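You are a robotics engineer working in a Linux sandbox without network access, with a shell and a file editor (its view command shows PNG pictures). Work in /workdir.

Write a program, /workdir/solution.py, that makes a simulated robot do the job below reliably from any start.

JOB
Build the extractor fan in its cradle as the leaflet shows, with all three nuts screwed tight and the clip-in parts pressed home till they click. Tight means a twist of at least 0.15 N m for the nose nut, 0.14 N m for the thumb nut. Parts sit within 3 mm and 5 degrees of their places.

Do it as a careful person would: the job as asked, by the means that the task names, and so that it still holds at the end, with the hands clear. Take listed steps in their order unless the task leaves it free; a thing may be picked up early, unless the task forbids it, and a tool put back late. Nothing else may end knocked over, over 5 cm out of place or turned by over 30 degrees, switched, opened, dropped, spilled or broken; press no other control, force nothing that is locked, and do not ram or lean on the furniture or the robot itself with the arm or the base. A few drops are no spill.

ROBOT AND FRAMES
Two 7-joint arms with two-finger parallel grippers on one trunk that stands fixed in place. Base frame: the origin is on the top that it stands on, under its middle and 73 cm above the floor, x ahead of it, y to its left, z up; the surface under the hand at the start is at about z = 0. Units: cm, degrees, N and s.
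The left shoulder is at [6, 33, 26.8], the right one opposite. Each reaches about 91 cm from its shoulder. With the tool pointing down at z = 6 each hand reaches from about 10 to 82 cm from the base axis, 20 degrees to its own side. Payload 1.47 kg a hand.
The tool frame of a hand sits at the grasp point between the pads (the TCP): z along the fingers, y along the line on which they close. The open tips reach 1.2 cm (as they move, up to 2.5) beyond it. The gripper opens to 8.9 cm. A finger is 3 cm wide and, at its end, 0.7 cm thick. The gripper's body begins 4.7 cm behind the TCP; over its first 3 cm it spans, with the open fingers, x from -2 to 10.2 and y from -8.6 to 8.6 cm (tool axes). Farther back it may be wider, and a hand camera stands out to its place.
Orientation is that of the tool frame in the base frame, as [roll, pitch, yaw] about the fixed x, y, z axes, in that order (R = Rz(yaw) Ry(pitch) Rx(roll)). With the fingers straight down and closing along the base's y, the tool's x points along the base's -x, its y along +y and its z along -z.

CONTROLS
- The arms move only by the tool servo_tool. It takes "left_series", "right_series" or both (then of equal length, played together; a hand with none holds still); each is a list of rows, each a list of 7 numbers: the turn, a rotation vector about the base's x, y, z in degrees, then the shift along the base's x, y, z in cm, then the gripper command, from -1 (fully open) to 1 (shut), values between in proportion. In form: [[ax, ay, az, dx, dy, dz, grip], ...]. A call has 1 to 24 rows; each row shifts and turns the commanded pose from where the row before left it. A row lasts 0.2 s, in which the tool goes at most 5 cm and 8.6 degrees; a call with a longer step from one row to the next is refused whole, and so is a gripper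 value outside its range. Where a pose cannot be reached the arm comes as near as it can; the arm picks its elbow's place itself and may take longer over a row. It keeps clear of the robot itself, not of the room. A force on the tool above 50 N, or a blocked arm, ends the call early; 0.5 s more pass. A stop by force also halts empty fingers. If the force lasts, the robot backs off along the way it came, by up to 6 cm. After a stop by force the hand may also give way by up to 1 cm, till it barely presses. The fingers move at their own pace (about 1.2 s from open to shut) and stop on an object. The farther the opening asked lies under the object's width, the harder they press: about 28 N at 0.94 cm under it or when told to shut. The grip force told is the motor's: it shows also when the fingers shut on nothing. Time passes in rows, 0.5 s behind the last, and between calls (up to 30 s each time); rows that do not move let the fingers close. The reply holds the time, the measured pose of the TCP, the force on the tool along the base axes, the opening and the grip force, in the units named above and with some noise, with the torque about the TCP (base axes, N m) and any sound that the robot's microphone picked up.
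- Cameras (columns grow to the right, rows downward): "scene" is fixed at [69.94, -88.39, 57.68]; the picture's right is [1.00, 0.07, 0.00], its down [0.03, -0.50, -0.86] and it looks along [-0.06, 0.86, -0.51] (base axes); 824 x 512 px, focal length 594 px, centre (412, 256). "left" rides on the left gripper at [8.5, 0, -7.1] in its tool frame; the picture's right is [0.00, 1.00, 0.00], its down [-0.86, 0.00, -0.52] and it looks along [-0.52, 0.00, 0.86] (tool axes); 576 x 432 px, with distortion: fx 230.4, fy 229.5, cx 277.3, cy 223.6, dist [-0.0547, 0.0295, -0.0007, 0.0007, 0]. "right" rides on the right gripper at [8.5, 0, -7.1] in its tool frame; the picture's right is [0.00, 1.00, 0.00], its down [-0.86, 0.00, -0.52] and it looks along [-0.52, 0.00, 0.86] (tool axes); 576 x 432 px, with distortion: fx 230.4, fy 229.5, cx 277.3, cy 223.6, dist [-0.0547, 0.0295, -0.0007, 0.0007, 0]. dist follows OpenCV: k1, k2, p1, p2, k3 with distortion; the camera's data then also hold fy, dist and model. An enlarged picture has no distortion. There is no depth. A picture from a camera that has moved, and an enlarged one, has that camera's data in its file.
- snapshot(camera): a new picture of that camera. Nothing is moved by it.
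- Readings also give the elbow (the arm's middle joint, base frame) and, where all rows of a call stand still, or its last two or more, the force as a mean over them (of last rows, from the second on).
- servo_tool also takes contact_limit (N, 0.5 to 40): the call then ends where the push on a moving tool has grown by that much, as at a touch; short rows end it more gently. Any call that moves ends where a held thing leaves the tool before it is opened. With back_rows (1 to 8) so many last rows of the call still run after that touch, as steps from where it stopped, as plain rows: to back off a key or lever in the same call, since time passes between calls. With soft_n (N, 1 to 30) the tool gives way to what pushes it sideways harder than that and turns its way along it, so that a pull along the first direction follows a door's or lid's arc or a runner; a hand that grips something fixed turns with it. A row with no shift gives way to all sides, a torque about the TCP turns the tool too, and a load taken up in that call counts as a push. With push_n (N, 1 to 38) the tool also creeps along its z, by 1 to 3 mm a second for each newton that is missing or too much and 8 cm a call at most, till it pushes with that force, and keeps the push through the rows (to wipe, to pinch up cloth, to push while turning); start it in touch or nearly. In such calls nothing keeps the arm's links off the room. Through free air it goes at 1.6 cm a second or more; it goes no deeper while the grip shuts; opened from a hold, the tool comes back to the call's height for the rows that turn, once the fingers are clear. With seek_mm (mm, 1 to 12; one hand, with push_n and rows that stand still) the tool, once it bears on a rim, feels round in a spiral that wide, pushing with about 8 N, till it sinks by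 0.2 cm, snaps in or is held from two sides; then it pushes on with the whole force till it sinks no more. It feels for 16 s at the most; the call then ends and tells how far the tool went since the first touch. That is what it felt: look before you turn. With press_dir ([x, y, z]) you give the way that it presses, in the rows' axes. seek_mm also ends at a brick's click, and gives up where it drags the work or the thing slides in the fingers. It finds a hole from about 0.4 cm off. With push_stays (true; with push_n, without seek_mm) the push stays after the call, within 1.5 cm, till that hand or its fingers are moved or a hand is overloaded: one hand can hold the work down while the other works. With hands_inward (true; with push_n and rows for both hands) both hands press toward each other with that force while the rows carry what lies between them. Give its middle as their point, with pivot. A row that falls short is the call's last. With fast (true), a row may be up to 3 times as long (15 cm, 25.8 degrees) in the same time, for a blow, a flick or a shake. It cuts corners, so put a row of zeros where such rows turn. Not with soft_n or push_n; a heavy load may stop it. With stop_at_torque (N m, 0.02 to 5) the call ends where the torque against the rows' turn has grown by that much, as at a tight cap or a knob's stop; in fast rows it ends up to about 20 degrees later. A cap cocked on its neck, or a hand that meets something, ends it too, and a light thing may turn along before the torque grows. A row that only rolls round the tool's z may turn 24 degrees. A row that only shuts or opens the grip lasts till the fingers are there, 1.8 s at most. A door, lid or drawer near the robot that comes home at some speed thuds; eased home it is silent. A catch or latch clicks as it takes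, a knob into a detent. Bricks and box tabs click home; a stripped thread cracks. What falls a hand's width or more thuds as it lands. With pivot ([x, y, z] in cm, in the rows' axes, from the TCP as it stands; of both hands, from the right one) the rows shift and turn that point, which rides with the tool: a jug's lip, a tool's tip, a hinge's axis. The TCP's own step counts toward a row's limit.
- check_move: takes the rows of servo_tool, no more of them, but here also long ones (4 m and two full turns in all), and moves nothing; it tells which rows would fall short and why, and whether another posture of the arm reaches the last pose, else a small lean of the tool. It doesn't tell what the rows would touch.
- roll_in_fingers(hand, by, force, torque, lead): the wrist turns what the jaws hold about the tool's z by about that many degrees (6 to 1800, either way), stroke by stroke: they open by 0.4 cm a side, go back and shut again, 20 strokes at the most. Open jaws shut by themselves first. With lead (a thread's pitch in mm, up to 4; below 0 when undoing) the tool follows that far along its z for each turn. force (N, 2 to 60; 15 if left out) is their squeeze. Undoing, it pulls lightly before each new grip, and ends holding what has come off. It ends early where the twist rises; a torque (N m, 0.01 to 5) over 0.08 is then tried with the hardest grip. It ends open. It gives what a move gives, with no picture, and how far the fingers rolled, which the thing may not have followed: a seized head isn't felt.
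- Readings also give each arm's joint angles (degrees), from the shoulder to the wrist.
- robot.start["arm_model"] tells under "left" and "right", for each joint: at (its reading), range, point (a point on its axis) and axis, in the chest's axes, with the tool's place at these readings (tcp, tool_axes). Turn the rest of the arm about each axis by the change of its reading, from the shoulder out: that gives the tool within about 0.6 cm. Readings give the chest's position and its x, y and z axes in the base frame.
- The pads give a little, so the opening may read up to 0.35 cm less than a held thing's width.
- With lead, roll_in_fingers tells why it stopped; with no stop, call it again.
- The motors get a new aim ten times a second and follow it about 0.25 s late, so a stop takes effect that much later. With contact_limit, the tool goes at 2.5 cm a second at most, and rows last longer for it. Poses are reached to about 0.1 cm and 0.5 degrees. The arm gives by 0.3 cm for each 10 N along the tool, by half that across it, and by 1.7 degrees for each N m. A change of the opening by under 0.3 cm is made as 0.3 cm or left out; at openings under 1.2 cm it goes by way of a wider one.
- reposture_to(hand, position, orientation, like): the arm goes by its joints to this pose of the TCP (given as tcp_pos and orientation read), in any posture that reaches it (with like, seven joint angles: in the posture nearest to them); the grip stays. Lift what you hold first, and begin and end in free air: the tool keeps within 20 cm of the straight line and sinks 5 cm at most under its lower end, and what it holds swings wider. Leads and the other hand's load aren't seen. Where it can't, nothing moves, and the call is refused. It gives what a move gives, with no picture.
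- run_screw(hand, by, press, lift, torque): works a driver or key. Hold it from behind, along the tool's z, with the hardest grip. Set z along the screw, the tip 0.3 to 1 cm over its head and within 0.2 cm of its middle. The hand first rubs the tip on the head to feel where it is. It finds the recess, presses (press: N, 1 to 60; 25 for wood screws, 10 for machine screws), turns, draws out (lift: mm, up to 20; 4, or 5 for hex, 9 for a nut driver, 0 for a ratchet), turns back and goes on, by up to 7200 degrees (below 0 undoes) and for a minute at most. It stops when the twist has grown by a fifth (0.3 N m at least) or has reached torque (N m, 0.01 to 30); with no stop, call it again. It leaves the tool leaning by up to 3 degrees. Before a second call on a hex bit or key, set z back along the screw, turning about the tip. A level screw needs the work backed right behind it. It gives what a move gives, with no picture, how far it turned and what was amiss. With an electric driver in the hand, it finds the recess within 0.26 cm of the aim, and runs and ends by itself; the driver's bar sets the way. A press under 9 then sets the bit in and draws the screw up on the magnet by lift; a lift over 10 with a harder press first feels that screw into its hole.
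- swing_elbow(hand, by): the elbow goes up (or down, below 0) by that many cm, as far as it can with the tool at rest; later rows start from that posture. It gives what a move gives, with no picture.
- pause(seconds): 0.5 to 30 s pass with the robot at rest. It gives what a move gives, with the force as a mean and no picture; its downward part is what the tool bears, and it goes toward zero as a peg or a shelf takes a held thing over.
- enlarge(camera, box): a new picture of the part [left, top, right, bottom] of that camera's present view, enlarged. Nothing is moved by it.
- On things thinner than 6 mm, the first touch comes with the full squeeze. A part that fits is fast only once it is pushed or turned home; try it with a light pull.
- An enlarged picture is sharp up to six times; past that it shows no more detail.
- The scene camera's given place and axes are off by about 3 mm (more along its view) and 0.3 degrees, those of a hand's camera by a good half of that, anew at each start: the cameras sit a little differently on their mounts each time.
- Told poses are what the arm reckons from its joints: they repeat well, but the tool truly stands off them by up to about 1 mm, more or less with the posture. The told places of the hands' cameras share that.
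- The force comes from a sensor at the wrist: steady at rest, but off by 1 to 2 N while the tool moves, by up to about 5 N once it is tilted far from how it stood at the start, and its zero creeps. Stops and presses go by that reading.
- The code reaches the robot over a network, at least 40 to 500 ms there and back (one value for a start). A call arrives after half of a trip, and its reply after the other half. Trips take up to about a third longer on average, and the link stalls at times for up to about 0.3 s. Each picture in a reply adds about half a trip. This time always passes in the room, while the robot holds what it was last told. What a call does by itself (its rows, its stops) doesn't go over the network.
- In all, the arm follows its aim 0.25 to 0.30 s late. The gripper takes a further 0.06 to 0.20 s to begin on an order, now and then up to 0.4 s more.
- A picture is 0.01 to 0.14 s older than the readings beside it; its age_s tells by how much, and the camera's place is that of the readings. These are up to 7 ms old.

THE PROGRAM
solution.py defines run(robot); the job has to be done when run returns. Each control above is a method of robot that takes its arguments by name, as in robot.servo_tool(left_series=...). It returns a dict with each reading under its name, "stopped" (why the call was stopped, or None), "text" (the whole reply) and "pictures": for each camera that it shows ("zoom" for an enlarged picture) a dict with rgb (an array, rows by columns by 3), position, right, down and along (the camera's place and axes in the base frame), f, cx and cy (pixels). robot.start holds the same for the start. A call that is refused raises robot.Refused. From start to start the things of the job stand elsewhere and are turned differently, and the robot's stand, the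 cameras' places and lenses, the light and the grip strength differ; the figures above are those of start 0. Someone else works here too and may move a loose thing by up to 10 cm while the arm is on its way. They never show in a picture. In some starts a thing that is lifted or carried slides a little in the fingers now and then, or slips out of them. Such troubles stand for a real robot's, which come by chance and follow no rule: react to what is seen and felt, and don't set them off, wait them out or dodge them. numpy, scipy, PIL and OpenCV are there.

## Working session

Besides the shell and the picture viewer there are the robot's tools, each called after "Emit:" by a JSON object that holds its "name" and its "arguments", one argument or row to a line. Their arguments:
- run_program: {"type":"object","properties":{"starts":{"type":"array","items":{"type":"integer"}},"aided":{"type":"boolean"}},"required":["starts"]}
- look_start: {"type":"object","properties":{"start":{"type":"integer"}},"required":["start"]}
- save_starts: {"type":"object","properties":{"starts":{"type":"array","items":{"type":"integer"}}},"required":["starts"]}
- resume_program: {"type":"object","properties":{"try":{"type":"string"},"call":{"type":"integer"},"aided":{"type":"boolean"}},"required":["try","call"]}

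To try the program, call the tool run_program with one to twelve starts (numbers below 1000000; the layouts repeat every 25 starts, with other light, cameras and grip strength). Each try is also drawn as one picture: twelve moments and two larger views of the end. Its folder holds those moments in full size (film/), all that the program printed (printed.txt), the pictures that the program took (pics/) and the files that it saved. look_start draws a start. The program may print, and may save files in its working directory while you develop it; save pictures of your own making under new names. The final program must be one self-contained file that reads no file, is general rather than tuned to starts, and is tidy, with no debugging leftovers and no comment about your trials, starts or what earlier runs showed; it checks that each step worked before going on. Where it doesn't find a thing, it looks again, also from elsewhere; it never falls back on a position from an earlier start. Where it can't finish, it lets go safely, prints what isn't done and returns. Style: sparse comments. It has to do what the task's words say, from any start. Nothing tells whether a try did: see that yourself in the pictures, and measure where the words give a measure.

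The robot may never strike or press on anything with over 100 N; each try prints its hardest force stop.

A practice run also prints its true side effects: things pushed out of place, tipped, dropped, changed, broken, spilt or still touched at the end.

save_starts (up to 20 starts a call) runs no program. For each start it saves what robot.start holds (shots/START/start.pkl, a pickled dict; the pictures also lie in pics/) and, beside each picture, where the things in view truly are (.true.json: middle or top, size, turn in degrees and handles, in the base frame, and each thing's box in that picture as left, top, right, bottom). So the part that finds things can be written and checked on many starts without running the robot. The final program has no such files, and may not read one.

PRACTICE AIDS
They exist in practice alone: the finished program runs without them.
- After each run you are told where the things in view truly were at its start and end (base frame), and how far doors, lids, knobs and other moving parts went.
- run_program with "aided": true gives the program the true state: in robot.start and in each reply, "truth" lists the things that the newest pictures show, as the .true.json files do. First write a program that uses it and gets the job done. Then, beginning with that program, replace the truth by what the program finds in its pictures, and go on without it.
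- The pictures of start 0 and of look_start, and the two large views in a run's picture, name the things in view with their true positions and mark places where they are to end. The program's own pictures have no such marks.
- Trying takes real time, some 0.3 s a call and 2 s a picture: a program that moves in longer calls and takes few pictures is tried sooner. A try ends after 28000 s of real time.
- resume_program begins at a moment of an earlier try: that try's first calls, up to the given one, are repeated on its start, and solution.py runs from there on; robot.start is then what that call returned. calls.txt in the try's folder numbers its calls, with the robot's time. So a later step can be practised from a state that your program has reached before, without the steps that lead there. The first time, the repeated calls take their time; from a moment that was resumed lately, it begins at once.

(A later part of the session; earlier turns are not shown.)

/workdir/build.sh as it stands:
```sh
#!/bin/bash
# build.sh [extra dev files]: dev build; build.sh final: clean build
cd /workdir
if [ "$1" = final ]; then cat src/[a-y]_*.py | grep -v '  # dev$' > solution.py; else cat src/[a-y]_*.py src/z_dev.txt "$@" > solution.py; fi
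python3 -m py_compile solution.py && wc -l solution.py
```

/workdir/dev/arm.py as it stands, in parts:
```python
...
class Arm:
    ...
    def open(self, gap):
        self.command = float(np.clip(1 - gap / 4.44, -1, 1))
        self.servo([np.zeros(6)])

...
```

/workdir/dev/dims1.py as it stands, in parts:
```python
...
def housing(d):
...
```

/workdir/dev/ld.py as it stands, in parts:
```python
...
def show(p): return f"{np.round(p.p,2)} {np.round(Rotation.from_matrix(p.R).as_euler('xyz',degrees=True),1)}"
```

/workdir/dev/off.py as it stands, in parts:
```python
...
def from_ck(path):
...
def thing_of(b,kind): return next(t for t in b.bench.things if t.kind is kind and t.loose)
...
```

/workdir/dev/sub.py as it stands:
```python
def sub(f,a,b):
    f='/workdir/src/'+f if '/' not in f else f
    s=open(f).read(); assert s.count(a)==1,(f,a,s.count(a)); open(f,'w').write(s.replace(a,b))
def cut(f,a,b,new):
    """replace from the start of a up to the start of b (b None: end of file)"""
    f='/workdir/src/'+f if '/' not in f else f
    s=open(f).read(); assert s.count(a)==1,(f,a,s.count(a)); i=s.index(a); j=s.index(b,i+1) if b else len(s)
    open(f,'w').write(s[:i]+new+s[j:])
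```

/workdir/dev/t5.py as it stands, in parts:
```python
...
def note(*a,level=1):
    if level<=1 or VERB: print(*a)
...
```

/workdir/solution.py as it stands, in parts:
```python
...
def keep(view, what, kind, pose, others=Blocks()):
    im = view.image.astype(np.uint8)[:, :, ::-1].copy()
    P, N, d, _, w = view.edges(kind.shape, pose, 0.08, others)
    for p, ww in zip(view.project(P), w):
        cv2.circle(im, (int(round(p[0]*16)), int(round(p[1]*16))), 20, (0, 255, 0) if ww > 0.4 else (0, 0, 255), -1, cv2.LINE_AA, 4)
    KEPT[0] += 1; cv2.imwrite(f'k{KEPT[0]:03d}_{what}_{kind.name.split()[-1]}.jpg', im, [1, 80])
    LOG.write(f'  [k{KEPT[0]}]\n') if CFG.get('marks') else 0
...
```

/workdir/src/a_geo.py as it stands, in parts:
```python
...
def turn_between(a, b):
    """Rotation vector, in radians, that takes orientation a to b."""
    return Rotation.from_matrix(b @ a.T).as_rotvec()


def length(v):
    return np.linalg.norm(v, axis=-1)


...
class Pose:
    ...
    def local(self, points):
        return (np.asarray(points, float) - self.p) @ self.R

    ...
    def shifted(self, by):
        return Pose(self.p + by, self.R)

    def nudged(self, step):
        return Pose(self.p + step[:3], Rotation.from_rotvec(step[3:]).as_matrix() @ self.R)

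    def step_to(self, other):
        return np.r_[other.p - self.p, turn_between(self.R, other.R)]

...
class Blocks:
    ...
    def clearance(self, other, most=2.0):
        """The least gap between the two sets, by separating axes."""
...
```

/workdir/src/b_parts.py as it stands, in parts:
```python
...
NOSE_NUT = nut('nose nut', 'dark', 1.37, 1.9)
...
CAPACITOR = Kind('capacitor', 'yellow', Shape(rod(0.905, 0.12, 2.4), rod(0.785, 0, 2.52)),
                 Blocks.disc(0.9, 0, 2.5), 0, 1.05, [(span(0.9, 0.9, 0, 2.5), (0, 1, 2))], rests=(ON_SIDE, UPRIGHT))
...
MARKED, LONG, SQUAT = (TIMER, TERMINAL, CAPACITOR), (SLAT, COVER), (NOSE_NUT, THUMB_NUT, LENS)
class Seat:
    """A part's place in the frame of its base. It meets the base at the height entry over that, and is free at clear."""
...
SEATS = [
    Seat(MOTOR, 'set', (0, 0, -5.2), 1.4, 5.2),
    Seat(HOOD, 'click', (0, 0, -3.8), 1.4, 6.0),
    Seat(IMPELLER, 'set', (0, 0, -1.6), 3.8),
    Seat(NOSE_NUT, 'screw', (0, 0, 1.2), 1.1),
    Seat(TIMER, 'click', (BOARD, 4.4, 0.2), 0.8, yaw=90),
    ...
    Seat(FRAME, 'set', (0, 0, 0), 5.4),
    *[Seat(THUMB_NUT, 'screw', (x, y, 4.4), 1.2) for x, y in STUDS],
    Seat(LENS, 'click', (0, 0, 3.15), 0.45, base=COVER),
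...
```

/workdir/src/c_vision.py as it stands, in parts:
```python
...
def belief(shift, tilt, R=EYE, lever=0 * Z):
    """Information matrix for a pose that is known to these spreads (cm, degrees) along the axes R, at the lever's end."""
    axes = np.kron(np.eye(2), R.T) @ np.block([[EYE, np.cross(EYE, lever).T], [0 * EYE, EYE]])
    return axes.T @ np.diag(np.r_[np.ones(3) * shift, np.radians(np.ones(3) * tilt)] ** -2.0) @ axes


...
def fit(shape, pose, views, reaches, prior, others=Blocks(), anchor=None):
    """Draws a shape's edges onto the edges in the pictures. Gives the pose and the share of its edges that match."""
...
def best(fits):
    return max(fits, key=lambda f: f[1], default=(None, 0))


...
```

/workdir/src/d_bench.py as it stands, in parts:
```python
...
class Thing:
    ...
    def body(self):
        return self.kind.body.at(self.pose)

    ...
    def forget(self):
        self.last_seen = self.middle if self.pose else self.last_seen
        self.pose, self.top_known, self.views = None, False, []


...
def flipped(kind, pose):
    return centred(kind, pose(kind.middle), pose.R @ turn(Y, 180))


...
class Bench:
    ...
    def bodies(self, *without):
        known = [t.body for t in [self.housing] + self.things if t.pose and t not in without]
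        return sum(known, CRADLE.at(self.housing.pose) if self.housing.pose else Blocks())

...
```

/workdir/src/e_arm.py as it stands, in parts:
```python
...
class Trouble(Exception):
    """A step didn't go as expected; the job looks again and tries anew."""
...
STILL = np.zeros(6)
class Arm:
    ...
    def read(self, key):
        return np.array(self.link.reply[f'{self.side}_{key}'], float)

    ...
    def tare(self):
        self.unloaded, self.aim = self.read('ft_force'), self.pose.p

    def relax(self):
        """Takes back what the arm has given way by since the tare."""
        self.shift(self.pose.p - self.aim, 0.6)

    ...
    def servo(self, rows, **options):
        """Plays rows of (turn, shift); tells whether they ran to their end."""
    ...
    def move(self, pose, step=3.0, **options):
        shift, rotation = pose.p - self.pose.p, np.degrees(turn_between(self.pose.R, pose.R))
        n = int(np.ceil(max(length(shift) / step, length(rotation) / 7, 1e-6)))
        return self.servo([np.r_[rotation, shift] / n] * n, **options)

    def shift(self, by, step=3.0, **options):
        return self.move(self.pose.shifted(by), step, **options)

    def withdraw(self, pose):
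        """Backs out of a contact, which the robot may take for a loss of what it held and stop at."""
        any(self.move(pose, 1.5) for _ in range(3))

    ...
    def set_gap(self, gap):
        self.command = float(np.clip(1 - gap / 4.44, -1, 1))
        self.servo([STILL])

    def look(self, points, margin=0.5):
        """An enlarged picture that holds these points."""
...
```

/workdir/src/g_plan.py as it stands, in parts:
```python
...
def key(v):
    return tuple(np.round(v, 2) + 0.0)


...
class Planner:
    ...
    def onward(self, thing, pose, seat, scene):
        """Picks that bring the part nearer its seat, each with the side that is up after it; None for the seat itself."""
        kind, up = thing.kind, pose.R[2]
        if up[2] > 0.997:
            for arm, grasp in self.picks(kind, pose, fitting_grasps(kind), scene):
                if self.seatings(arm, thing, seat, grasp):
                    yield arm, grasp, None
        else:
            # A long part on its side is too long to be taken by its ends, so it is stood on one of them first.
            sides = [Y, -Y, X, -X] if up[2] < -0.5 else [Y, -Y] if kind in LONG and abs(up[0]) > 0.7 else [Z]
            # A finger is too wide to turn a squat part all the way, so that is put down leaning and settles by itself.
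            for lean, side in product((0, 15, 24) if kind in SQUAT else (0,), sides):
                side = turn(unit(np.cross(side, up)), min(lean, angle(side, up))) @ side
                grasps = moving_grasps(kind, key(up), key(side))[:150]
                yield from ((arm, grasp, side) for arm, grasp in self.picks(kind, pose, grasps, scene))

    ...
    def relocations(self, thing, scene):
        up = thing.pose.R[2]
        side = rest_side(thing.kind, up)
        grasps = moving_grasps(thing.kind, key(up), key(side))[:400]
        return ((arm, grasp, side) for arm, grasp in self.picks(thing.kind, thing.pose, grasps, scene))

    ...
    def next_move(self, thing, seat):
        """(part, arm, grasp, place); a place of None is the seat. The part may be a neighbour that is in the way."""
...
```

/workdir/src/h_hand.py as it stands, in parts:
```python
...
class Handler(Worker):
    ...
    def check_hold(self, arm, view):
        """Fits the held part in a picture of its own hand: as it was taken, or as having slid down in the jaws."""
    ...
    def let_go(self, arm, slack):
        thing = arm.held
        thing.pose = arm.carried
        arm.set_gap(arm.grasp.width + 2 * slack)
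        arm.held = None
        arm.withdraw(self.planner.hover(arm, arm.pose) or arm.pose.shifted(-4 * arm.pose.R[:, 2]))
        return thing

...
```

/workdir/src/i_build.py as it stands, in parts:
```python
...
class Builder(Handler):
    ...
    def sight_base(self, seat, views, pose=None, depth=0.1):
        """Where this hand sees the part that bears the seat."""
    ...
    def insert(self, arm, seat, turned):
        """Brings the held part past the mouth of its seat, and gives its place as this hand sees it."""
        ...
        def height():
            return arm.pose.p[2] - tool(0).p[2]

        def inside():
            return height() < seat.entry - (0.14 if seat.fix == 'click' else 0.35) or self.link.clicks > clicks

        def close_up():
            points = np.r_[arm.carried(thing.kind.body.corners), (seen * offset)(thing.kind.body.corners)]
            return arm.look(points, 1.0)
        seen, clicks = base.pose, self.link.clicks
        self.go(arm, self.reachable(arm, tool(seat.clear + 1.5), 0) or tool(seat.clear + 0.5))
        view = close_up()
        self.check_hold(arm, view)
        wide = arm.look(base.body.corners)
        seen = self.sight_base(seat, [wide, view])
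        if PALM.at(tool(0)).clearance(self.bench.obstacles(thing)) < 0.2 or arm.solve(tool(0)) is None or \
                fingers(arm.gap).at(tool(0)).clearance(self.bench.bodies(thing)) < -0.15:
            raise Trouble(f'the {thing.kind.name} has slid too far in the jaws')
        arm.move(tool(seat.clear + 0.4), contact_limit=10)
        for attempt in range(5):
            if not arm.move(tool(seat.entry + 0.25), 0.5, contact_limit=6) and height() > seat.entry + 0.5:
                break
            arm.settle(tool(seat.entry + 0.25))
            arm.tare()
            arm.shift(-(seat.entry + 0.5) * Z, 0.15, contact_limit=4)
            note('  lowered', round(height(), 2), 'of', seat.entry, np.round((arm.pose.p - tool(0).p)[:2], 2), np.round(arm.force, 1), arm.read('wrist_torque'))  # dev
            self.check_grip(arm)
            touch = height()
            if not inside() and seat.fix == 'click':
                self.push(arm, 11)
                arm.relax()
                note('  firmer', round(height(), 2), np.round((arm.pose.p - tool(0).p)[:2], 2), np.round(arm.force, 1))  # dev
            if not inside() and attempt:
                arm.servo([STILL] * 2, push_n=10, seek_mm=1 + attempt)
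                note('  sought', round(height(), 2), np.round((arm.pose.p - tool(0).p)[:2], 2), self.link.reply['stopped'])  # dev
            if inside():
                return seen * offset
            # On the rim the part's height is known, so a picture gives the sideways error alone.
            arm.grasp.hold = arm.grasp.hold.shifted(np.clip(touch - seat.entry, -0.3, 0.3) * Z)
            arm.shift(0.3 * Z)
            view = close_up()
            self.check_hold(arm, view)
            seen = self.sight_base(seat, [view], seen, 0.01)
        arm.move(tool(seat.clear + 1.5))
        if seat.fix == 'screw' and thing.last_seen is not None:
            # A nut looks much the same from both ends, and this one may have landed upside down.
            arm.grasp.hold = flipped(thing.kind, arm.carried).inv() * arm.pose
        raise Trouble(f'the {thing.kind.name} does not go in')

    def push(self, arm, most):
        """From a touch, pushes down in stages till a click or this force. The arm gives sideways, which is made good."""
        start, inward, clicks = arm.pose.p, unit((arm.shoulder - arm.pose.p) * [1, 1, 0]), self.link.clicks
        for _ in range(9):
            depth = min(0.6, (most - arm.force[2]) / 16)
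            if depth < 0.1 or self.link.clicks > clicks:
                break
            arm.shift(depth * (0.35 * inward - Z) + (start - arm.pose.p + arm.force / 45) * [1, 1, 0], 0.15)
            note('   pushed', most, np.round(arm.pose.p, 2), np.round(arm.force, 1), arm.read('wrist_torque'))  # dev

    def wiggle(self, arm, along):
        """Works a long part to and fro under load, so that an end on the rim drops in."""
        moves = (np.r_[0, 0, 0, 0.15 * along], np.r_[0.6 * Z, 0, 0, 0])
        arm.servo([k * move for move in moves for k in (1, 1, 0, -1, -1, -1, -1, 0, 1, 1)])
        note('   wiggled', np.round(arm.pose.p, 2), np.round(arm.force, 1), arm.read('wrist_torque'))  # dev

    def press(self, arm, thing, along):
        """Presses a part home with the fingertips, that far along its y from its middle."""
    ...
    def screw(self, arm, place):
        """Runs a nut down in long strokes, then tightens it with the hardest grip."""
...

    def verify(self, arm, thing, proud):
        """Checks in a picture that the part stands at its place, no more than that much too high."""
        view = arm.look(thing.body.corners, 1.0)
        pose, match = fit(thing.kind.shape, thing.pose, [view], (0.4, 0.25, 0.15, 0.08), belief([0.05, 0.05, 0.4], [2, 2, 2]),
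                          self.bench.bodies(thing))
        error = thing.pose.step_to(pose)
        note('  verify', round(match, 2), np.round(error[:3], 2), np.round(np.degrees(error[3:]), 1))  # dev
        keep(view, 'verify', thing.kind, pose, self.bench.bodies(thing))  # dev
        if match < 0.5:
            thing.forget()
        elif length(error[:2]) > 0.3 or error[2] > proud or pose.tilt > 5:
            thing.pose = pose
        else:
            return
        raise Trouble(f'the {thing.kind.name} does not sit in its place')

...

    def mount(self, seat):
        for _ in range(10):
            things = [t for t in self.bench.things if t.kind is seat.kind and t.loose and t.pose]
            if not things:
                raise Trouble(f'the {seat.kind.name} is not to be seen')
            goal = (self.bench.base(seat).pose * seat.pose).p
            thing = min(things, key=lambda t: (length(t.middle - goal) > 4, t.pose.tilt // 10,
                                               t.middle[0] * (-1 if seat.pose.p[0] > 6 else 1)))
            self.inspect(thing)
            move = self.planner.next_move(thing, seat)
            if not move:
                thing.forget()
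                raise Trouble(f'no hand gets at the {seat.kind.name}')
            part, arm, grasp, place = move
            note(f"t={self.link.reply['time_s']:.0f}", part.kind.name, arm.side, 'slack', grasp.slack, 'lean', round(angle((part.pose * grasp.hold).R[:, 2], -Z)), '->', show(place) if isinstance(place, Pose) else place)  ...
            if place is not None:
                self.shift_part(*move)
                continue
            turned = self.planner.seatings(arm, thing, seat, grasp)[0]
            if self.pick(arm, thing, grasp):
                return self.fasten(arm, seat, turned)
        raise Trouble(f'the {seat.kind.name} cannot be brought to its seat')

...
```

```bash
cd /workdir && grep -n -B4 -A2 "heard: pop" runs/031_start*/log.txt | cut -c10-190 | head -90
```

```text
start15/log.txt-159-   pushed 12 [ 44.5  -12.21  10.83] [-0.2 -0.6 11.9] [-0.11 -0.01  0.01]
start15/log.txt-160-   pushed 26 [ 44.5  -12.23  10.81] [-0.6 -0.3 21.3] [-0.02 -0.01  0.01]
start15/log.txt-161-    ['heard: snap']
start15/log.txt-162-   pushed 26 [ 44.51 -12.21  10.74] [-0.2  0.5 25.1] [-0.19  0.06 -0.04]
start15/log.txt:163:    ['heard: pop']
start15/log.txt-164-  verify 0.28 [ 0.01 -0.    0.04] [ 0.9  0.5 -2.6]
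start15/log.txt-165-TROUBLE the terminal block does not sit in its place

start18/log.txt-169-   pushed 26 [ 44.6  -12.08  10.95] [-3.8 -1.3 21.6] [-0.04  0.12  0.06]
start18/log.txt-170-   pushed 26 [ 44.58 -12.09  10.94] [-1.1 -0.2 23.3] [-0.02  0.05  0.03]
start18/log.txt-171-    ['heard: snap']
start18/log.txt-172-   pushed 26 [ 44.54 -12.09  10.83] [ 0.1  0.9 24.1] [-0.07  0.11  0.02]
start18/log.txt:173:    ['heard: pop']
start18/log.txt-174-  verify 0.92 [-0.05 -0.01  0.15] [ 1.2 -0.6 -0.5]
start18/log.txt-175-== step 7 wiring cover call 472 t=808

start19/log.txt-196-   pushed 12 [ 44.63 -12.16  10.96] [ 0.9 -0.2 12.1] [-0.02 -0.02  0.02]
start19/log.txt-197-   pushed 26 [ 44.65 -12.13  10.93] [-1.1 -0.8 22.6] [0.   0.02 0.02]
start19/log.txt-198-    ['heard: snap']
start19/log.txt-199-   pushed 26 [ 44.66 -12.15  10.85] [-1.3 -0.4 24.9] [-0.12  0.11  0.02]
start19/log.txt:200:    ['heard: pop']
start19/log.txt-201-  verify 0.91 [-0.01 -0.    0.11] [ 1.6 -0.6 -1. ]
start19/log.txt-202-== step 7 wiring cover call 485 t=876

start20/log.txt-78-  lowered 0.75 of 1.1 [-0.02  0.02] [ 0.5 -0.8  0.1] [0.13 0.05 0.01]
start20/log.txt-79-  sought 0.76 [ 0.07 -0.08] None
start20/log.txt-80-  hold 0.67 [ 0.25 -0.    0.  ] [-0. -0. -0.] | slid 0.73 [-0.01  0.02  0.24] [ 0.3 -3.2  0. ]
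start20/log.txt-81-  base 0.78 [-0.04  0.02 -0.  ] [-0.05 -0.12 -0.06]
start20/log.txt:82:    ['heard: pop']
start20/log.txt-83-  lowered 1.13 of 1.1 [0.03 0.02] [-1.6  0.5  1.5] [0.19 0.06 0.01]
start20/log.txt-84-  sought 1.03 [ 0.2  -0.07] None

start20/log.txt-215-   wiggled [44.61 -7.39 10.74] [-1.   0.2 13.7] [-0.01  0.09 -0.08]
start20/log.txt-216-   pushed 26 [44.63 -7.39 10.72] [-1.5 -0.5 21.7] [-0.08  0.23 -0.01]
start20/log.txt-217-    ['heard: snap']
start20/log.txt-218-   pushed 26 [44.59 -7.42 10.61] [ 0.1 -0.5 24.4] [-0.13  0.3  -0.01]
start20/log.txt:219:    ['heard: pop']
start20/log.txt-220-  verify 0.86 [-0.03  0.02  0.17] [-0.7 -1.1  0.2]
start20/log.txt-221-== step 8 front frame call 527 t=965

start21/log.txt-189-   wiggled [ 44.71 -12.38  10.73] [ 0.7  0.4 10. ] [ 0.08  0.04 -0.02]
start21/log.txt-190-   pushed 26 [ 44.71 -12.38  10.72] [-1.9 -0.8 19.5] [0.01 0.19 0.  ]
start21/log.txt-191-    ['heard: snap']
start21/log.txt-192-   pushed 26 [ 44.64 -12.4   10.62] [-2.2 -0.9 24.8] [-0.01  0.28 -0.02]
start21/log.txt:193:    ['heard: pop']
start21/log.txt-194-  verify 0.79 [-0.01  0.01  0.23] [-0.8 -1.1  0. ]
start21/log.txt-195-== step 8 front frame call 457 t=785

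start22/log.txt-169-   pushed 12 [ 44.52 -12.2   11.19] [0.8 0.4 9.7] [-0.13  0.04 -0.01]
start22/log.txt-170-   pushed 12 [ 44.52 -12.19  11.18] [ 0.  -0.1 11.7] [-0.13  0.05 -0.02]
start22/log.txt-171-    ['heard: snap']
start22/log.txt-172-   pushed 26 [ 44.53 -12.19  11.1 ] [-1.4 -1.3 20.7] [-0.1   0.1  -0.01]
start22/log.txt:173:    ['heard: pop']
start22/log.txt-174-  verify 0.9 [-0.01 -0.01  0.15] [ 1.5 -0.6  1.4]
start22/log.txt-175-== step 7 wiring cover call 455 t=713

start24/log.txt-179-   pushed 12 [ 44.7  -12.24  10.93] [-0.5 -0.7 10.3] [-0.09  0.09  0.  ]
start24/log.txt-180-   pushed 12 [ 44.7  -12.25  10.93] [-0.3 -0.1 11.8] [-0.08  0.09  0.  ]
start24/log.txt-181-    ['heard: snap']
start24/log.txt-182-   pushed 26 [ 44.67 -12.26  10.81] [-1.6 -1.  20.7] [-0.22  0.19  0.01]
start24/log.txt:183:    ['heard: pop']
start24/log.txt-184-  verify 0.92 [-0.01 -0.    0.12] [ 1.4 -0.6 -1.2]
start24/log.txt-185-== step 7 wiring cover call 456 t=710

start24/log.txt-204-   wiggled [44.59 -7.59 10.84] [3.4 4.4 6.1] [-0.35  0.   -0.03]
start24/log.txt-205-   pushed 26 [44.6  -7.56 10.65] [ 3.   2.7 13.4] [-0.48  0.26  0.  ]
start24/log.txt-206-    ['heard: snap']
start24/log.txt-207-   pushed 26 [44.64 -7.52 10.52] [ 1.3  2.1 21.3] [-0.37  0.34 -0.01]
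start24/log.txt:208:    ['heard: pop']
start24/log.txt-209-  verify 0.75 [-0.02  0.03  0.17] [-1.6 -0.9 -0.4]
start24/log.txt-210-== step 8 front frame call 498 t=763
```

```bash
cd /workdir && sed -n 25,112p runs/031_start20/log.txt | cut -c1-170
```

```text
  verify 0.77 [ 0.01 -0.02 -0.07] [ 0.2  0.6 -0.2]
== step 1 hood call 68 t=159
t=159 hood left slack 0.6 lean 0 -> None
  confirm hood 0.9 [52.02 16.96  1.2 ] [ 0.  -0.  -2.2] [ 0.02  0.02 -0.02]
  flipped 0.59
  took hood left 4.4 4.4
  hold 0.83 [-0.02 -0.02  0.  ] [0.  0.1 0.1] | slid 0.83 [-0.   -0.03 -0.01] [0.3 0.3 0.3]
  base 0.92 [ 0.04 -0.01  0.02] [-0.01 -0.1  -0.06]
  lowered 1.38 of 1.4 [-0.02 -0.04] [-0.1  0.4  0.7] [0.13 0.   0.  ]
   pushed 11 [55.31 -7.61  7.45] [-0.6  0.9  8.3] [ 0.24 -0.13  0.01]
   pushed 11 [55.3  -7.61  7.44] [0.8 0.1 8.7] [ 0.23 -0.13 -0.01]
   pushed 11 [55.31 -7.6   7.44] [-1.3  0.3 11.7] [ 0.3  -0.16  0.02]
  firmer 1.35 [-0.05 -0.  ]
  hold 0.89 [-0.05  0.01 -0.  ] [ 0.1 -0.1  0.2] | slid 0.86 [-0.    0.01 -0.05] [ 0.5 -0.1  0.5]
  base 0.77 [ 0.04 -0.01  0.02] [-0.01 -0.11 -0.1 ]
  lowered 0.1 of 1.4 [0.03 0.02] [-0.2 -0.1  1.4] [ 0.15 -0.02  0.01]
   pushed 12 [55.43 -7.57  6.16] [-1.5 -0.1  8.8] [0.21 0.05 0.  ]
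   pushed 12 [55.43 -7.57  6.16] [-0.7  0.7 10.7] [0.22 0.08 0.01]
   pushed 26 [55.4  -7.56  6.14] [ 0.1 -0.8 16.7] [0.21 0.07 0.01]
   pushed 26 [55.4  -7.57  6.12] [-2.   2.2 23.6] [0.19 0.05 0.  ]
   pushed 26 [55.39 -7.56  6.12] [ 0.  -0.4 24.8] [0.23 0.11 0.02]
  verify 0.54 [-0.07  0.07 -0.08] [-1.3 -1.5  0.6]
  pressing [0.08 0.   0.29]
   pushed 46 [55.39 -7.54  8.04] [0.  0.6 7.8] [0.17 0.03 0.  ]
   pushed 46 [55.42 -7.52  8.03] [-0.6  0.5 14.9] [0.2  0.13 0.01]
   pushed 46 [55.39 -7.5   8.  ] [ 0.   0.9 21.1] [0.18 0.05 0.  ]
    ['heard: snap']
   pushed 46 [55.38 -7.34  7.88] [-0.9  2.6 27.7] [ 0.27  0.34 -0.02]
  verify 0.9 [-0.01  0.03  0.07] [-0.5 -0.4 -0. ]
== step 2 impeller call 114 t=230
t=230 impeller left slack 0.6 lean 0 -> None
  confirm impeller 0.86 [43.88 11.45  1.24] [-0.   0.  42.9] [ 0.02 -0.02 -0.02]
  took impeller left 3.36 3.3
  hold 0.79 [0.03 0.05 0.  ] [-0.2  0.2  0.3] | slid 0.83 [-0.01  0.05  0.06] [-0.4 -0.   0.3]
  base 0.91 [-0.03  0.03  0.01] [-0.02 -0.17 -0.08]
  lowered 0.03 of 3.8 [0.02 0.01] [0.4 0.  1.1] [0.12 0.05 0.  ]
  verify 0.81 [0.01 0.01 0.11] [ 0.2 -0.1 -0.4]
== step 3 nose nut call 142 t=274
  confirm nose nut 0.78 [70.18 11.96  0.74] [-0.8 30.3  1.5] [ 0.04 -0.01 -0.07]
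t=280 nose nut left slack 0.6 lean 5 -> [48.4  11.45  1.21] [ 0.   0.  31.7]
  confirm nose nut 0.75 [70.12 11.93  0.76] [-1.1 34.1  1.6] [-0.05 -0.02  0.02]
  took nose nut left 2.72 2.74
  hold 0.76 [-0.1  -0.06 -0.  ] [-0. -0.  0.] | slid 0.77 [ 0.   -0.05  0.09] [-0.2 -8.1 -0. ]
  down [ 0.02  0.01 -0.03]
  confirm nose nut 0.75 [48.48 11.42  1.21] [ 0.   0.  31.8] [ 0.07 -0.03 -0.  ]
t=306 nose nut left slack 0.6 lean 0 -> None
  confirm nose nut 0.75 [48.5  11.41  1.21] [ 0.   0.  31.8] [ 0.02 -0.02 -0.  ]
  took nose nut left 2.72 2.74
  hold 0.79 [-0.06  0.06 -0.  ] [ 0.  -0.1  0. ] | slid 0.78 [-0.    0.06 -0.04] [ 0.5 -4.5  0. ]
  base 0.89 [-0.04  0.03 -0.  ] [-0.04 -0.12  0.02]
  lowered 0.96 of 1.1 [ 0.09 -0.01] [-0.8  0.   0.3] [0.16 0.03 0.01]
  hold 0.76 [ 0.17 -0.04  0.  ] [ 0.  -0.1 -0. ] | slid 0.83 [ 0.   -0.04  0.19] [ 0.3 -3.2  0. ]
  base 0.85 [-0.    0.04 -0.  ] [-0.05 -0.13 -0.05]
  lowered 0.75 of 1.1 [-0.02  0.02] [ 0.5 -0.8  0.1] [0.13 0.05 0.01]
  sought 0.76 [ 0.07 -0.08] None
  hold 0.67 [ 0.25 -0.    0.  ] [-0. -0. -0.] | slid 0.73 [-0.01  0.02  0.24] [ 0.3 -3.2  0. ]
  base 0.78 [-0.04  0.02 -0.  ] [-0.05 -0.12 -0.06]
    ['heard: pop']
  lowered 1.13 of 1.1 [0.03 0.02] [-1.6  0.5  1.5] [0.19 0.06 0.01]
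  sought 1.03 [ 0.2  -0.07] None
  hold 0.71 [ 0.01  0.08 -0.  ] [ 0.  -0.1  0. ] | slid 0.74 [-0.    0.11  0.01] [ 0.7 -3.6  0. ]
  base 0.79 [-0.06  0.05 -0.  ] [-0.04 -0.12 -0.08]
  lowered 1.34 of 1.1 [ 0.08 -0.02] [-0.2  0.3  0.1] [0.2  0.04 0.  ]
  sought 1.37 [0.31 0.32] None
  hold 0.67 [-0.28  0.01 -0.  ] [ 0. -0.  0.] | slid 0.7 [ 0.    0.02 -0.28] [ 0.5 -3.6  0. ]
  base 0.81 [-0.07  0.02 -0.  ] [-0.04 -0.12 -0.07]
  lowered 0.78 of 1.1 [-0.02 -0.02] [ 0.2 -0.4  1.1] [0.13 0.08 0.01]
  sought 0.69 [-0.02  0.21] None
  stroke 6 [-0.04  0.3   0.62] [ 3.9 -6.7  6.9] [-0.21 -0.23  0.04]
  stroke 10 [-0.02  0.02  0.55] [1.5 1.9 2.3] [ 0.27 -0.02  0.03]
  stroke 10 [-0.07  0.02  0.5 ] [ 0.5 -0.6  2.7] [0.15 0.03 0.  ]
  stroke 10 [-0.08  0.04  0.47] [1.4 1.  2.8] [0.18 0.03 0.02]
  stroke 10 [-0.12 -0.01  0.36] [ 3.2 -1.7 -0.1] [ 0.04 -0.21  0.03]
  stroke 10 [-0.12 -0.04  0.34] [ 3.6 -0.7 -0.2] [ 0.22 -0.13  0.02]
  stroke 10 [-0.13  0.02  0.24] [ 0.7 -0.7 -0.5] [ 0.08 -0.06  0.01]
  stroke 10 [-0.14 -0.07  0.28] [1.8 0.1 3. ] [ 0.07 -0.21  0.03]
  stroke 10 [-0.15 -0.06  0.16] [ 1.1 -0.3  1.9] [ 0.14 -0.14 -0.02]
  stroke 10 [-0.13  0.03  0.11] [ 0.8 -0.8  0. ] [ 0.13 -0.08  0.01]
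  stroke 11 [-0.18 -0.02  0.02] [ 2.7 -1.   0. ] [ 0.15 -0.2   0.03]
  stroke 10 [ 0.19 -0.08  0.03] [-0.4 -0.5 -0.4] [ 0.14 -0.01 -0.18]
    stopped: roll_in_fingers the twist at the wrist rose to the torque asked for
  roll [ 0.14 -0.11  0.05] the twist at the wrist rose to the torque asked for
  verify 0.74 [-0.    0.01 -0.02] [-0.4  2.  -0. ]
== step 4 timer module call 305 t=595
    stopped: reposture_to stopped (right hand): the arm was blocked (upper arm on something outside); the commanded pose is now the measured one
TROUBLE the right arm was stopped on its way
  confirm timer module 0.93 [ 66.47 -35.63   1.82] [90.   0.  95.9] [-0.03  0.04 -0.01]
  top -1
```

```bash
cd /workdir && python3 - <<'E'
import glob,re,collections
D=collections.defaultdict(list)
for f in sorted(glob.glob('runs/031_start*/log.txt')+glob.glob('runs/024_start*/log.txt')):
    k=None
    for l in open(f):
        if l.startswith('== step'): k=' '.join(l.split()[3:-3]); D[k].append([f[5:8]+'/'+f[14:16]])
        m=re.match(r'  (lowered|sought|firmer) (-?[\d.]+)',l)
        if m: D[k][-1].append(m[1][0]+m[2])
for k,v in D.items():
    if k in('nose nut','thumb nut'):
        print(k); 
        for a in v: print('  ',' '.join(a),end=';')
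        print()
    else:
        print(k,' ; '.join(' '.join(a[1:]) for a in v if a[0][:3]=='031'))
E
```

```text
motor l-0.05 ; l-0.03 ; l-0.04 ; l0.03 ; l0.0 ; l0.01 ; l0.02 ; l0.01 ; l-0.02 ; l1.64 l0.04 ; l0.02 ; l1.29 l1.39 s0.12
hood l1.41 f1.4 l0.11 ; l0.14 ; l0.12 ; l0.14 ; l0.11 ; l1.44 f0.11 ; l1.39 f1.38 l1.38 f0.12 ; l1.38 f1.35 l0.1 ; l1.42 f1.41 l1.39 f1.37 s0.2 ; l0.1 ; l0.13 ; l1.4 f1.41 l1.4 f0.11
impeller l0.03 ; l-0.01 ; l0.01 ; l2.82 ; l0.03 ; l0.04 ; l3.7 l2.81 ; l0.03 ; l0.06 ; l0.0 ; l-0.0 ; l0.0
nose nut
   024/25 l0.53;   024/26 l0.58;   024/27 l0.58;   024/28 l0.56;   024/29 l0.58;   024/30 l1.0 l0.77 s0.69;   024/31 l0.58;   024/32 l0.57;   024/33 l0.56;   024/34 l0.62;   024/35 l0.58;   024/36 l0.85 l1.21 s0.8 l0.7;   031/13 l0.61;   031/14 l0.55;   031/15 l0.55;   031/16 l0.62;   031/17 l0.58;   031/18 l0.89 l1.23 s0.82 l0.85 s0.68;   031/19 l0.57;   031/20 l0.96 l0.75 s0.76 l1.13 s1.03 l1.34 s1.37 l0.78 s0.69;   031/21 l0.9 l1.21 s0.79 l0.68;   031/22 l0.57;   031/23 l0.58;   031/24 l0.63;
timer module l0.62 ;  ; l0.6 ; l0.65 ; l0.82 f0.56 ; l0.65 ; l0.65 ; l0.69 f0.6 ; l0.56 ; l0.68 f0.58 ; l0.79 f0.61 ; l0.7 f0.6
capacitor  ; l0.53 ; l0.54 ; l0.58 ; l0.61 ; l0.57 ; l0.55 ; l0.64
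terminal block l0.7 f0.14 ; l0.14 ; l0.68 f0.14 ; l0.6 ; l0.69 f0.11 ; l0.63 ; l0.12
wiring cover l0.13 ; l1.01 f1.01 l0.14 ; l0.17 ; l0.16 ; l0.47 ; l0.92 f0.92 l1.0 f0.46
front frame l-0.05 ; l4.36 ; l4.36 ; l-0.01 ; l-0.06 ; l0.07
thumb nut
   024/26 l0.45;   024/26 l0.44;   024/28 l0.46;   024/28 l0.53;   024/33 l0.47;   024/33 l1.16 l0.48;   024/35 l1.03 l1.32 s0.6;   024/35 l0.47;   031/18 l0.46;   031/18 l0.47;   031/19 l0.44;   031/19 l1.03 l0.6;   031/20 l0.45;   031/20 l0.45;   031/21 l0.45;   031/21 l1.16 l1.2 s0.46;   031/22 l0.45;   031/22 l0.39;   031/24 l1.1 l0.58;   031/24 l1.17 l1.19 s0.5;
pilot lens l0.39 f-0.1 ; l0.36 f-0.07 ; l0.47 f0.46 l0.45 f0.03 ; l0.36 f-0.02 ; l0.33 f-0.06 ; l0.39 f0.04
slat l0.24 ; l0.53 ; l0.21 ; l0.59 f0.06 ; l0.15 ; l0.64 f0.01 ; l0.74 f0.06 ; l0.57 f0.05 ; l0.62 f0.01 ; l0.56 f-0.02 ; l0.51 ; l0.26 ; l0.62 f0.02 ; l0.01 ; l0.48 ; l0.48 ; l0.5 ; l0.58 f0.0 ; l0.23 ; l0.15 ; l0.59 f0.02 ; l0.59 f-0.02 ; l0.63 f0.04 ; l0.62 f-0.02 ; l0.72 f0.7 l0.67 f0.29 l0.96 f0.69 l0.35 ; l0.65 f0.12 ; l0.28 ; l0.68 f0.02 ; l0.65 f0.08 ; l0.62 f0.02
```

```bash
cd /workdir && cat dev/sub.py && python3 - <<'E'
exec(open('/workdir/dev/sub.py').read())
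f='src/i_build.py'
sub('src/b_parts.py',"Seat(NOSE_NUT, 'screw', (0, 0, 1.2), 1.1)","Seat(NOSE_NUT, 'screw', (0, 0, 1.2), 1.0)")
sub('src/b_parts.py',"(x, y, 4.4), 1.2)","(x, y, 4.4), 1.15)")
sub(f,"(0.14 if seat.fix == 'click' else 0.35)","(0.14 if seat.fix == 'click' else 0.25)")
cut(f,"            if not inside() and seat.fix == 'click':","            view = close_up()\n            self.check_hold(arm, view)\n            seen = self.sight_base(seat, [view], seen, 0.01)",'''            if not inside() and seat.fix == 'click':
                for force in (5, 11):
                    if not inside():
                        self.push(arm, force)
                    if not inside() and seat.kind in LONG:
                        self.wiggle(arm)
                arm.relax()
                note('  firmer', round(height(), 2), np.round((arm.pose.p - tool(0).p)[:2], 2), np.round(arm.force, 1))  # dev
            if not inside() and attempt:
                arm.servo([STILL] * 2, push_n=10, seek_mm=1 + attempt)
                note('  sought', round(height(), 2), np.round((arm.pose.p - tool(0).p)[:2], 2), self.link.reply['stopped'])  # dev
            if inside():
                return seen * offset
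            arm.shift(0.3 * Z)
            note('  lifted', round(height(), 2), np.round(arm.force, 1))  # dev
            if seat.fix == 'screw' and arm.force[2] < -2.5:
                # The thread has it already.
                arm.shift(-0.3 * Z)
                return seen * offset
            # A touch above the rim means that the part hangs lower in the jaws than believed.
            arm.grasp.hold = arm.grasp.hold.shifted(np.clip(touch - seat.entry, 0, 0.3) * Z)
''')
sub(f,'''        for _ in range(9):
            depth = min(0.6, (most - arm.force[2]) / 16)
            if depth < 0.1 or self.link.clicks > clicks:
                break
            arm.shift(depth * (0.35 * inward - Z) + (start - arm.pose.p + arm.force / 45) * [1, 1, 0], 0.15)
''','''        for _ in range(10):
            depth, slant = min(0.5, (most - arm.force[2]) / 16), np.clip(0.1 + arm.force[2] / 25, 0.1, 0.35)
            if depth < 0.1 or self.link.clicks > clicks:
                break
            arm.shift(depth * (slant * inward - Z) + (start - arm.pose.p + arm.force / 45) * [1, 1, 0], 0.15)
''')
sub(f,'''    def wiggle(self, arm, along):''','''    def wiggle(self, arm):''')
sub(f,"0.15 * along]","0.15 * arm.pose.R[:, 0]]")
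cut(f,"    def verify(self, arm, thing, proud):","    def mount(self, seat):",'''    def sight(self, arm, thing):
        """A fitted part's pose as a new picture shows it, and how well that matches."""
        view, others = arm.look(thing.body.corners, 1.0), self.bench.bodies(thing)
        starts = [thing.pose.nudged(np.r_[0, 0, 0, lean * arm.pose.R[:, 0]]) for lean in np.radians([0, 5, -5])]
        pose, match = best(fit(thing.kind.shape, start, [view], (0.3, 0.2, 0.12, 0.08), belief([0.07, 0.07, 0.15], [6, 6, 3]),
                               others, thing.pose) for start in starts)
        note('  verify', round(match, 2), np.round(pose.p - thing.pose.p, 2), np.round(np.degrees(thing.pose.step_to(pose)[3:]) @ arm.pose.R, 1), true_state(self.link.reply, thing))  # dev
        keep(view, 'verify', thing.kind, pose, others)  # dev
        return pose, match

    def verify(self, arm, thing, proud):
        """Checks that the part stands at its place, no more than that much too high."""
        pose, match = self.sight(arm, thing)
        error = pose.p - thing.pose.p
        if match < 0.45:
            thing.forget()
        elif length(error[:2]) > 0.3 or error[2] > proud:
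            thing.pose = pose
        else:
            return
        raise Trouble(f'the {thing.kind.name} does not sit in its place')

    def leans(self, arm, thing):
        pose, match = self.sight(arm, thing)
        return match > 0.5 and abs(np.degrees(turn_between(thing.pose.R, pose.R) @ arm.pose.R[:, 0])) > 3

    def regrip(self, arm, thing):
        """Shuts the jaws on a part in its seat once more, which sets it upright."""
        tool = thing.pose * arm.grasp.hold
        arm.set_gap(arm.grasp.width + 0.8)
        arm.move(tool.shifted(4 * Z))
        arm.tare()
        if not arm.move(tool, 0.5, contact_limit=5) and arm.pose.p[2] > tool.p[2] + 0.4:
            arm.withdraw(tool.shifted(6 * Z))
            return False
        arm.set_gap(0)
        arm.held = thing
        return True

    def clip(self, arm, seat, place, clicks):
        """Pushes a part home in the jaws, then with the fingertips, till it has clicked and stands upright."""
        def clicked():
            return self.link.clicks > clicks
        thing = arm.held
        for attempt in range(3):
            if attempt and not clicked():
                arm.shift(0.35 * Z)
                arm.shift(-Z, 0.15, contact_limit=4)
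            for force in (12, 26):
                if not clicked():
                    self.push(arm, force)
                if not clicked() and seat.kind in LONG and force < 20:
                    self.wiggle(arm)
            # Opened under load, the jaws would lunge and drag the part along.
            arm.relax()
            note('  relaxed', np.round(arm.pose.p, 2), np.round(arm.force, 1))  # dev
            self.let_go(arm, 0.25).pose = place
            for along in (0, 4, -4) if seat.kind in LONG else (0, 0):
                if not clicked():
                    self.verify(arm, thing, seat.entry)
                    self.press(arm, thing, along)
            if clicked() and not self.leans(arm, thing) or attempt == 2 or not self.regrip(arm, thing):
                break
        if not clicked():
            raise Trouble(f'the {thing.kind.name} has not clicked')

    def fasten(self, arm, seat, turned):
        thing, clicks = arm.held, self.link.clicks
        place = self.insert(arm, seat, turned)
        if seat.fix == 'click':
            self.clip(arm, seat, place, clicks)
        else:
            if seat.fix == 'screw':
                self.screw(arm, place)
            else:
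                arm.move((place * arm.grasp.hold).shifted(-0.7 * Z), 0.15, contact_limit=8)
            self.let_go(arm, 0.25).pose = place
            self.verify(arm, thing, 0.25)
        thing.loose = False

''')
open('src/z_dev.txt','a').write('''def true_state(reply, thing):
    T = [t for t in reply.get('truth') or [] if length(np.array(t['centre']) - thing.middle) < 2.5 and thing.kind.name.split()[-1] in t['name']]
    return ' '.join(f"TRUE {t['centre']} yaw {t['yaw']} tilt {t['tilt']}" for t in sorted(T, key=lambda t: length(np.array(t['centre']) - thing.middle))[:1])
''')
E
grep -n "truth" dev/*.py | head
```

```text
def sub(f,a,b):
    f='/workdir/src/'+f if '/' not in f else f
    s=open(f).read(); assert s.count(a)==1,(f,a,s.count(a)); open(f,'w').write(s.replace(a,b))
def cut(f,a,b,new):
    """replace from the start of a up to the start of b (b None: end of file)"""
    f='/workdir/src/'+f if '/' not in f else f
    s=open(f).read(); assert s.count(a)==1,(f,a,s.count(a)); i=s.index(a); j=s.index(b,i+1) if b else len(s)
    open(f,'w').write(s[:i]+new+s[j:])
dev/e10.py:6:    T = {t['name']: np.array(t['centre']) for t in robot.start['truth']}
dev/e2.py:16:    T = {t['name']: t['centre'] for t in robot.start['truth']}
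dev/e4.py:14:    T = {t['name']: t['centre'] for t in robot.start['truth']}
dev/e6.py:5:        for t in b.r.snapshot(camera='scene').get('truth', []):
dev/e6.py:6:            if t['name'] in ('nose nut','impeller'): print('   truth', t['name'], t['centre'], t['yaw'], t['tilt'], t['foot_top_z'])
dev/e7.py:5:        for t in b.r.snapshot(camera='scene').get('truth', []):
dev/e7.py:6:            if t['name'] in ('nose nut','impeller','fan motor'): print('   truth', t['name'], t['centre'], t['yaw'], t['tilt'], t['foot_top_z'])
dev/e8.py:8:        for t in b.r.snapshot(camera='scene').get('truth', []):
dev/e8.py:9:            if t['name'] in names: print('   truth', t['name'], t['centre'], t['yaw'], t['tilt'], t['foot_top_z'])
dev/e8.py:27:    t = [t for t in b.last.get('truth', []) or robot.snapshot(camera='scene')['truth'] if t['name'] == 'timer module']
```

```bash
cd /workdir && python3 - <<'E'
exec(open('/workdir/dev/sub.py').read())
sub('src/g_plan.py',"key(up), key(side))[:400]\n        return","key(up), key(side))\n        return")
E
./build.sh && cat > /tmp/a.py <<'E'
exec(open('/workdir/dev/off.py').read())
b=from_ck('031_start13/ck05.pkl'); t=thing_of(b,CAPACITOR)
print(show(t.pose), b.bench.housing.pose.local(t.middle), show(b.bench.housing.pose), t.pose.R[:,2])
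for o in b.bench.things:
    if o is not t and o.pose and o.body.clearance(t.body,9)<9: print(o.kind.name, o.body.clearance(t.body,9), o.middle)
for flip in (0,1):
  p0=t.pose
  for k in range(4):
    t0=time.time(); m=b.planner.next_move(t,SEATS[5]); print(round(time.time()-t0),b.planner.margin,m and (m[0].kind.name,m[1].side,m[2].width,m[2].slack,show(t.pose*m[2].hold),m[3] and show(m[3])))
    if not m or m[3] is None: break
    m[0].pose=m[3]
  t.pose=flipped(CAPACITOR,p0)
E
python3 /tmp/a.py; sed -n '/== step 5/,$p' runs/031_start13/log.txt | head -30
```

```text
1850 solution.py
[ 57.13 -19.27   2.09] [ 90.    0.1 139.4] [  2.75 -10.8   -5.  ] [55.23 -7.52  7.09] [ 0.   0.  -0.2] [0.65 0.76 0.  ]
front frame 2.8793307019780157 [ 47.31 -29.5    3.43]
wiring cover 8.36056701434195 [ 66.56 -29.01   2.96]
impeller 4.638391520476352 [55.22 -7.57  6.4 ]
hood 7.07534897958921 [55.29 -7.5   4.28]
motor 7.409256411328253 [55.26 -7.57  3.51]
3 0.05 ('capacitor', 'right', np.float64(1.7999999999999998), 0.3, '[ 56.75 -19.72   4.21] [-179.9   20.  -130.5]', '[ 46.94 -46.91   2.09] [ 90.    0.1 109.4]')
0 0.25 ('capacitor', 'right', np.float64(1.7999999999999998), 0.6, '[ 49.63 -45.96   4.39] [179.9  35.   19.4]', '[ 53.11 -46.51   1.19] [  0.    0.  139.4]')
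0 0.25 ('capacitor', 'right', np.float64(1.8000000000000003), 0.6, '[ 53.11 -46.51   4.71] [-180.     0.  -160.6]', None)
3 0.05 ('capacitor', 'right', np.float64(1.7999999999999998), 0.3, '[ 56.75 -19.72   4.21] [-179.9   20.  -130.5]', '[ 48.93 -45.54   2.09] [ 90.   -0.1 -40.6]')
0 0.25 ('capacitor', 'right', np.float64(1.7999999999999998), 0.6, '[ 47.07 -47.71   4.39] [-179.9   35.  -130.5]', '[ 53.11 -46.51   1.19] [  0.    0.  169.5]')
0 0.25 ('capacitor', 'right', np.float64(1.8000000000000003), 0.6, '[ 53.11 -46.51   4.71] [-180.     0.  -150.5]', None)
== step 5 capacitor call 335 t=541
  confirm capacitor 0.87 [ 57.14 -19.24   2.09] [ 90.    0.1 141.5] [0.01 0.04 0.  ]
  top 1
TROUBLE no hand gets at the capacitor
found capacitor 0.8 [ 57.08 -19.25   2.1 ] [ 90.   -0.  141.2]
  confirm capacitor 0.88 [ 57.14 -19.24   2.09] [ 90.   -0.  141.6] [ 0.06  0.01 -0.  ]
  top 1
TROUBLE no hand gets at the capacitor
found capacitor 0.79 [ 57.06 -19.24   2.1 ] [ 90.   -0.1 140.9]
  confirm capacitor 0.88 [ 57.15 -19.27   2.09] [ 90.   -0.1 141.5] [ 0.09 -0.02 -0.01]
  top 1
TROUBLE no hand gets at the capacitor
found capacitor 0.82 [ 57.06 -19.25   2.1 ] [ 90.    0.  140.8]
  confirm capacitor 0.86 [ 57.13 -19.25   2.09] [ 90.    0.  141.6] [ 0.07 -0.   -0.  ]
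  top 1
TROUBLE no hand gets at the capacitor
found capacitor 0.81 [ 57.05 -19.25   2.09] [ 90.   -0.  140.8]
  confirm capacitor 0.88 [ 57.15 -19.25   2.09] [ 90.   -0.  141.6] [ 0.1  0.  -0. ]
  top 1
TROUBLE no hand gets at the capacitor
found capacitor 0.83 [ 57.07 -19.24   2.09] [ 90.   -0.1 140.9]
  confirm capacitor 0.88 [ 57.14 -19.23   2.09] [ 90.   -0.1 141.6] [ 0.07  0.   -0.  ]
  top 1
TROUBLE no hand gets at the capacitor
```

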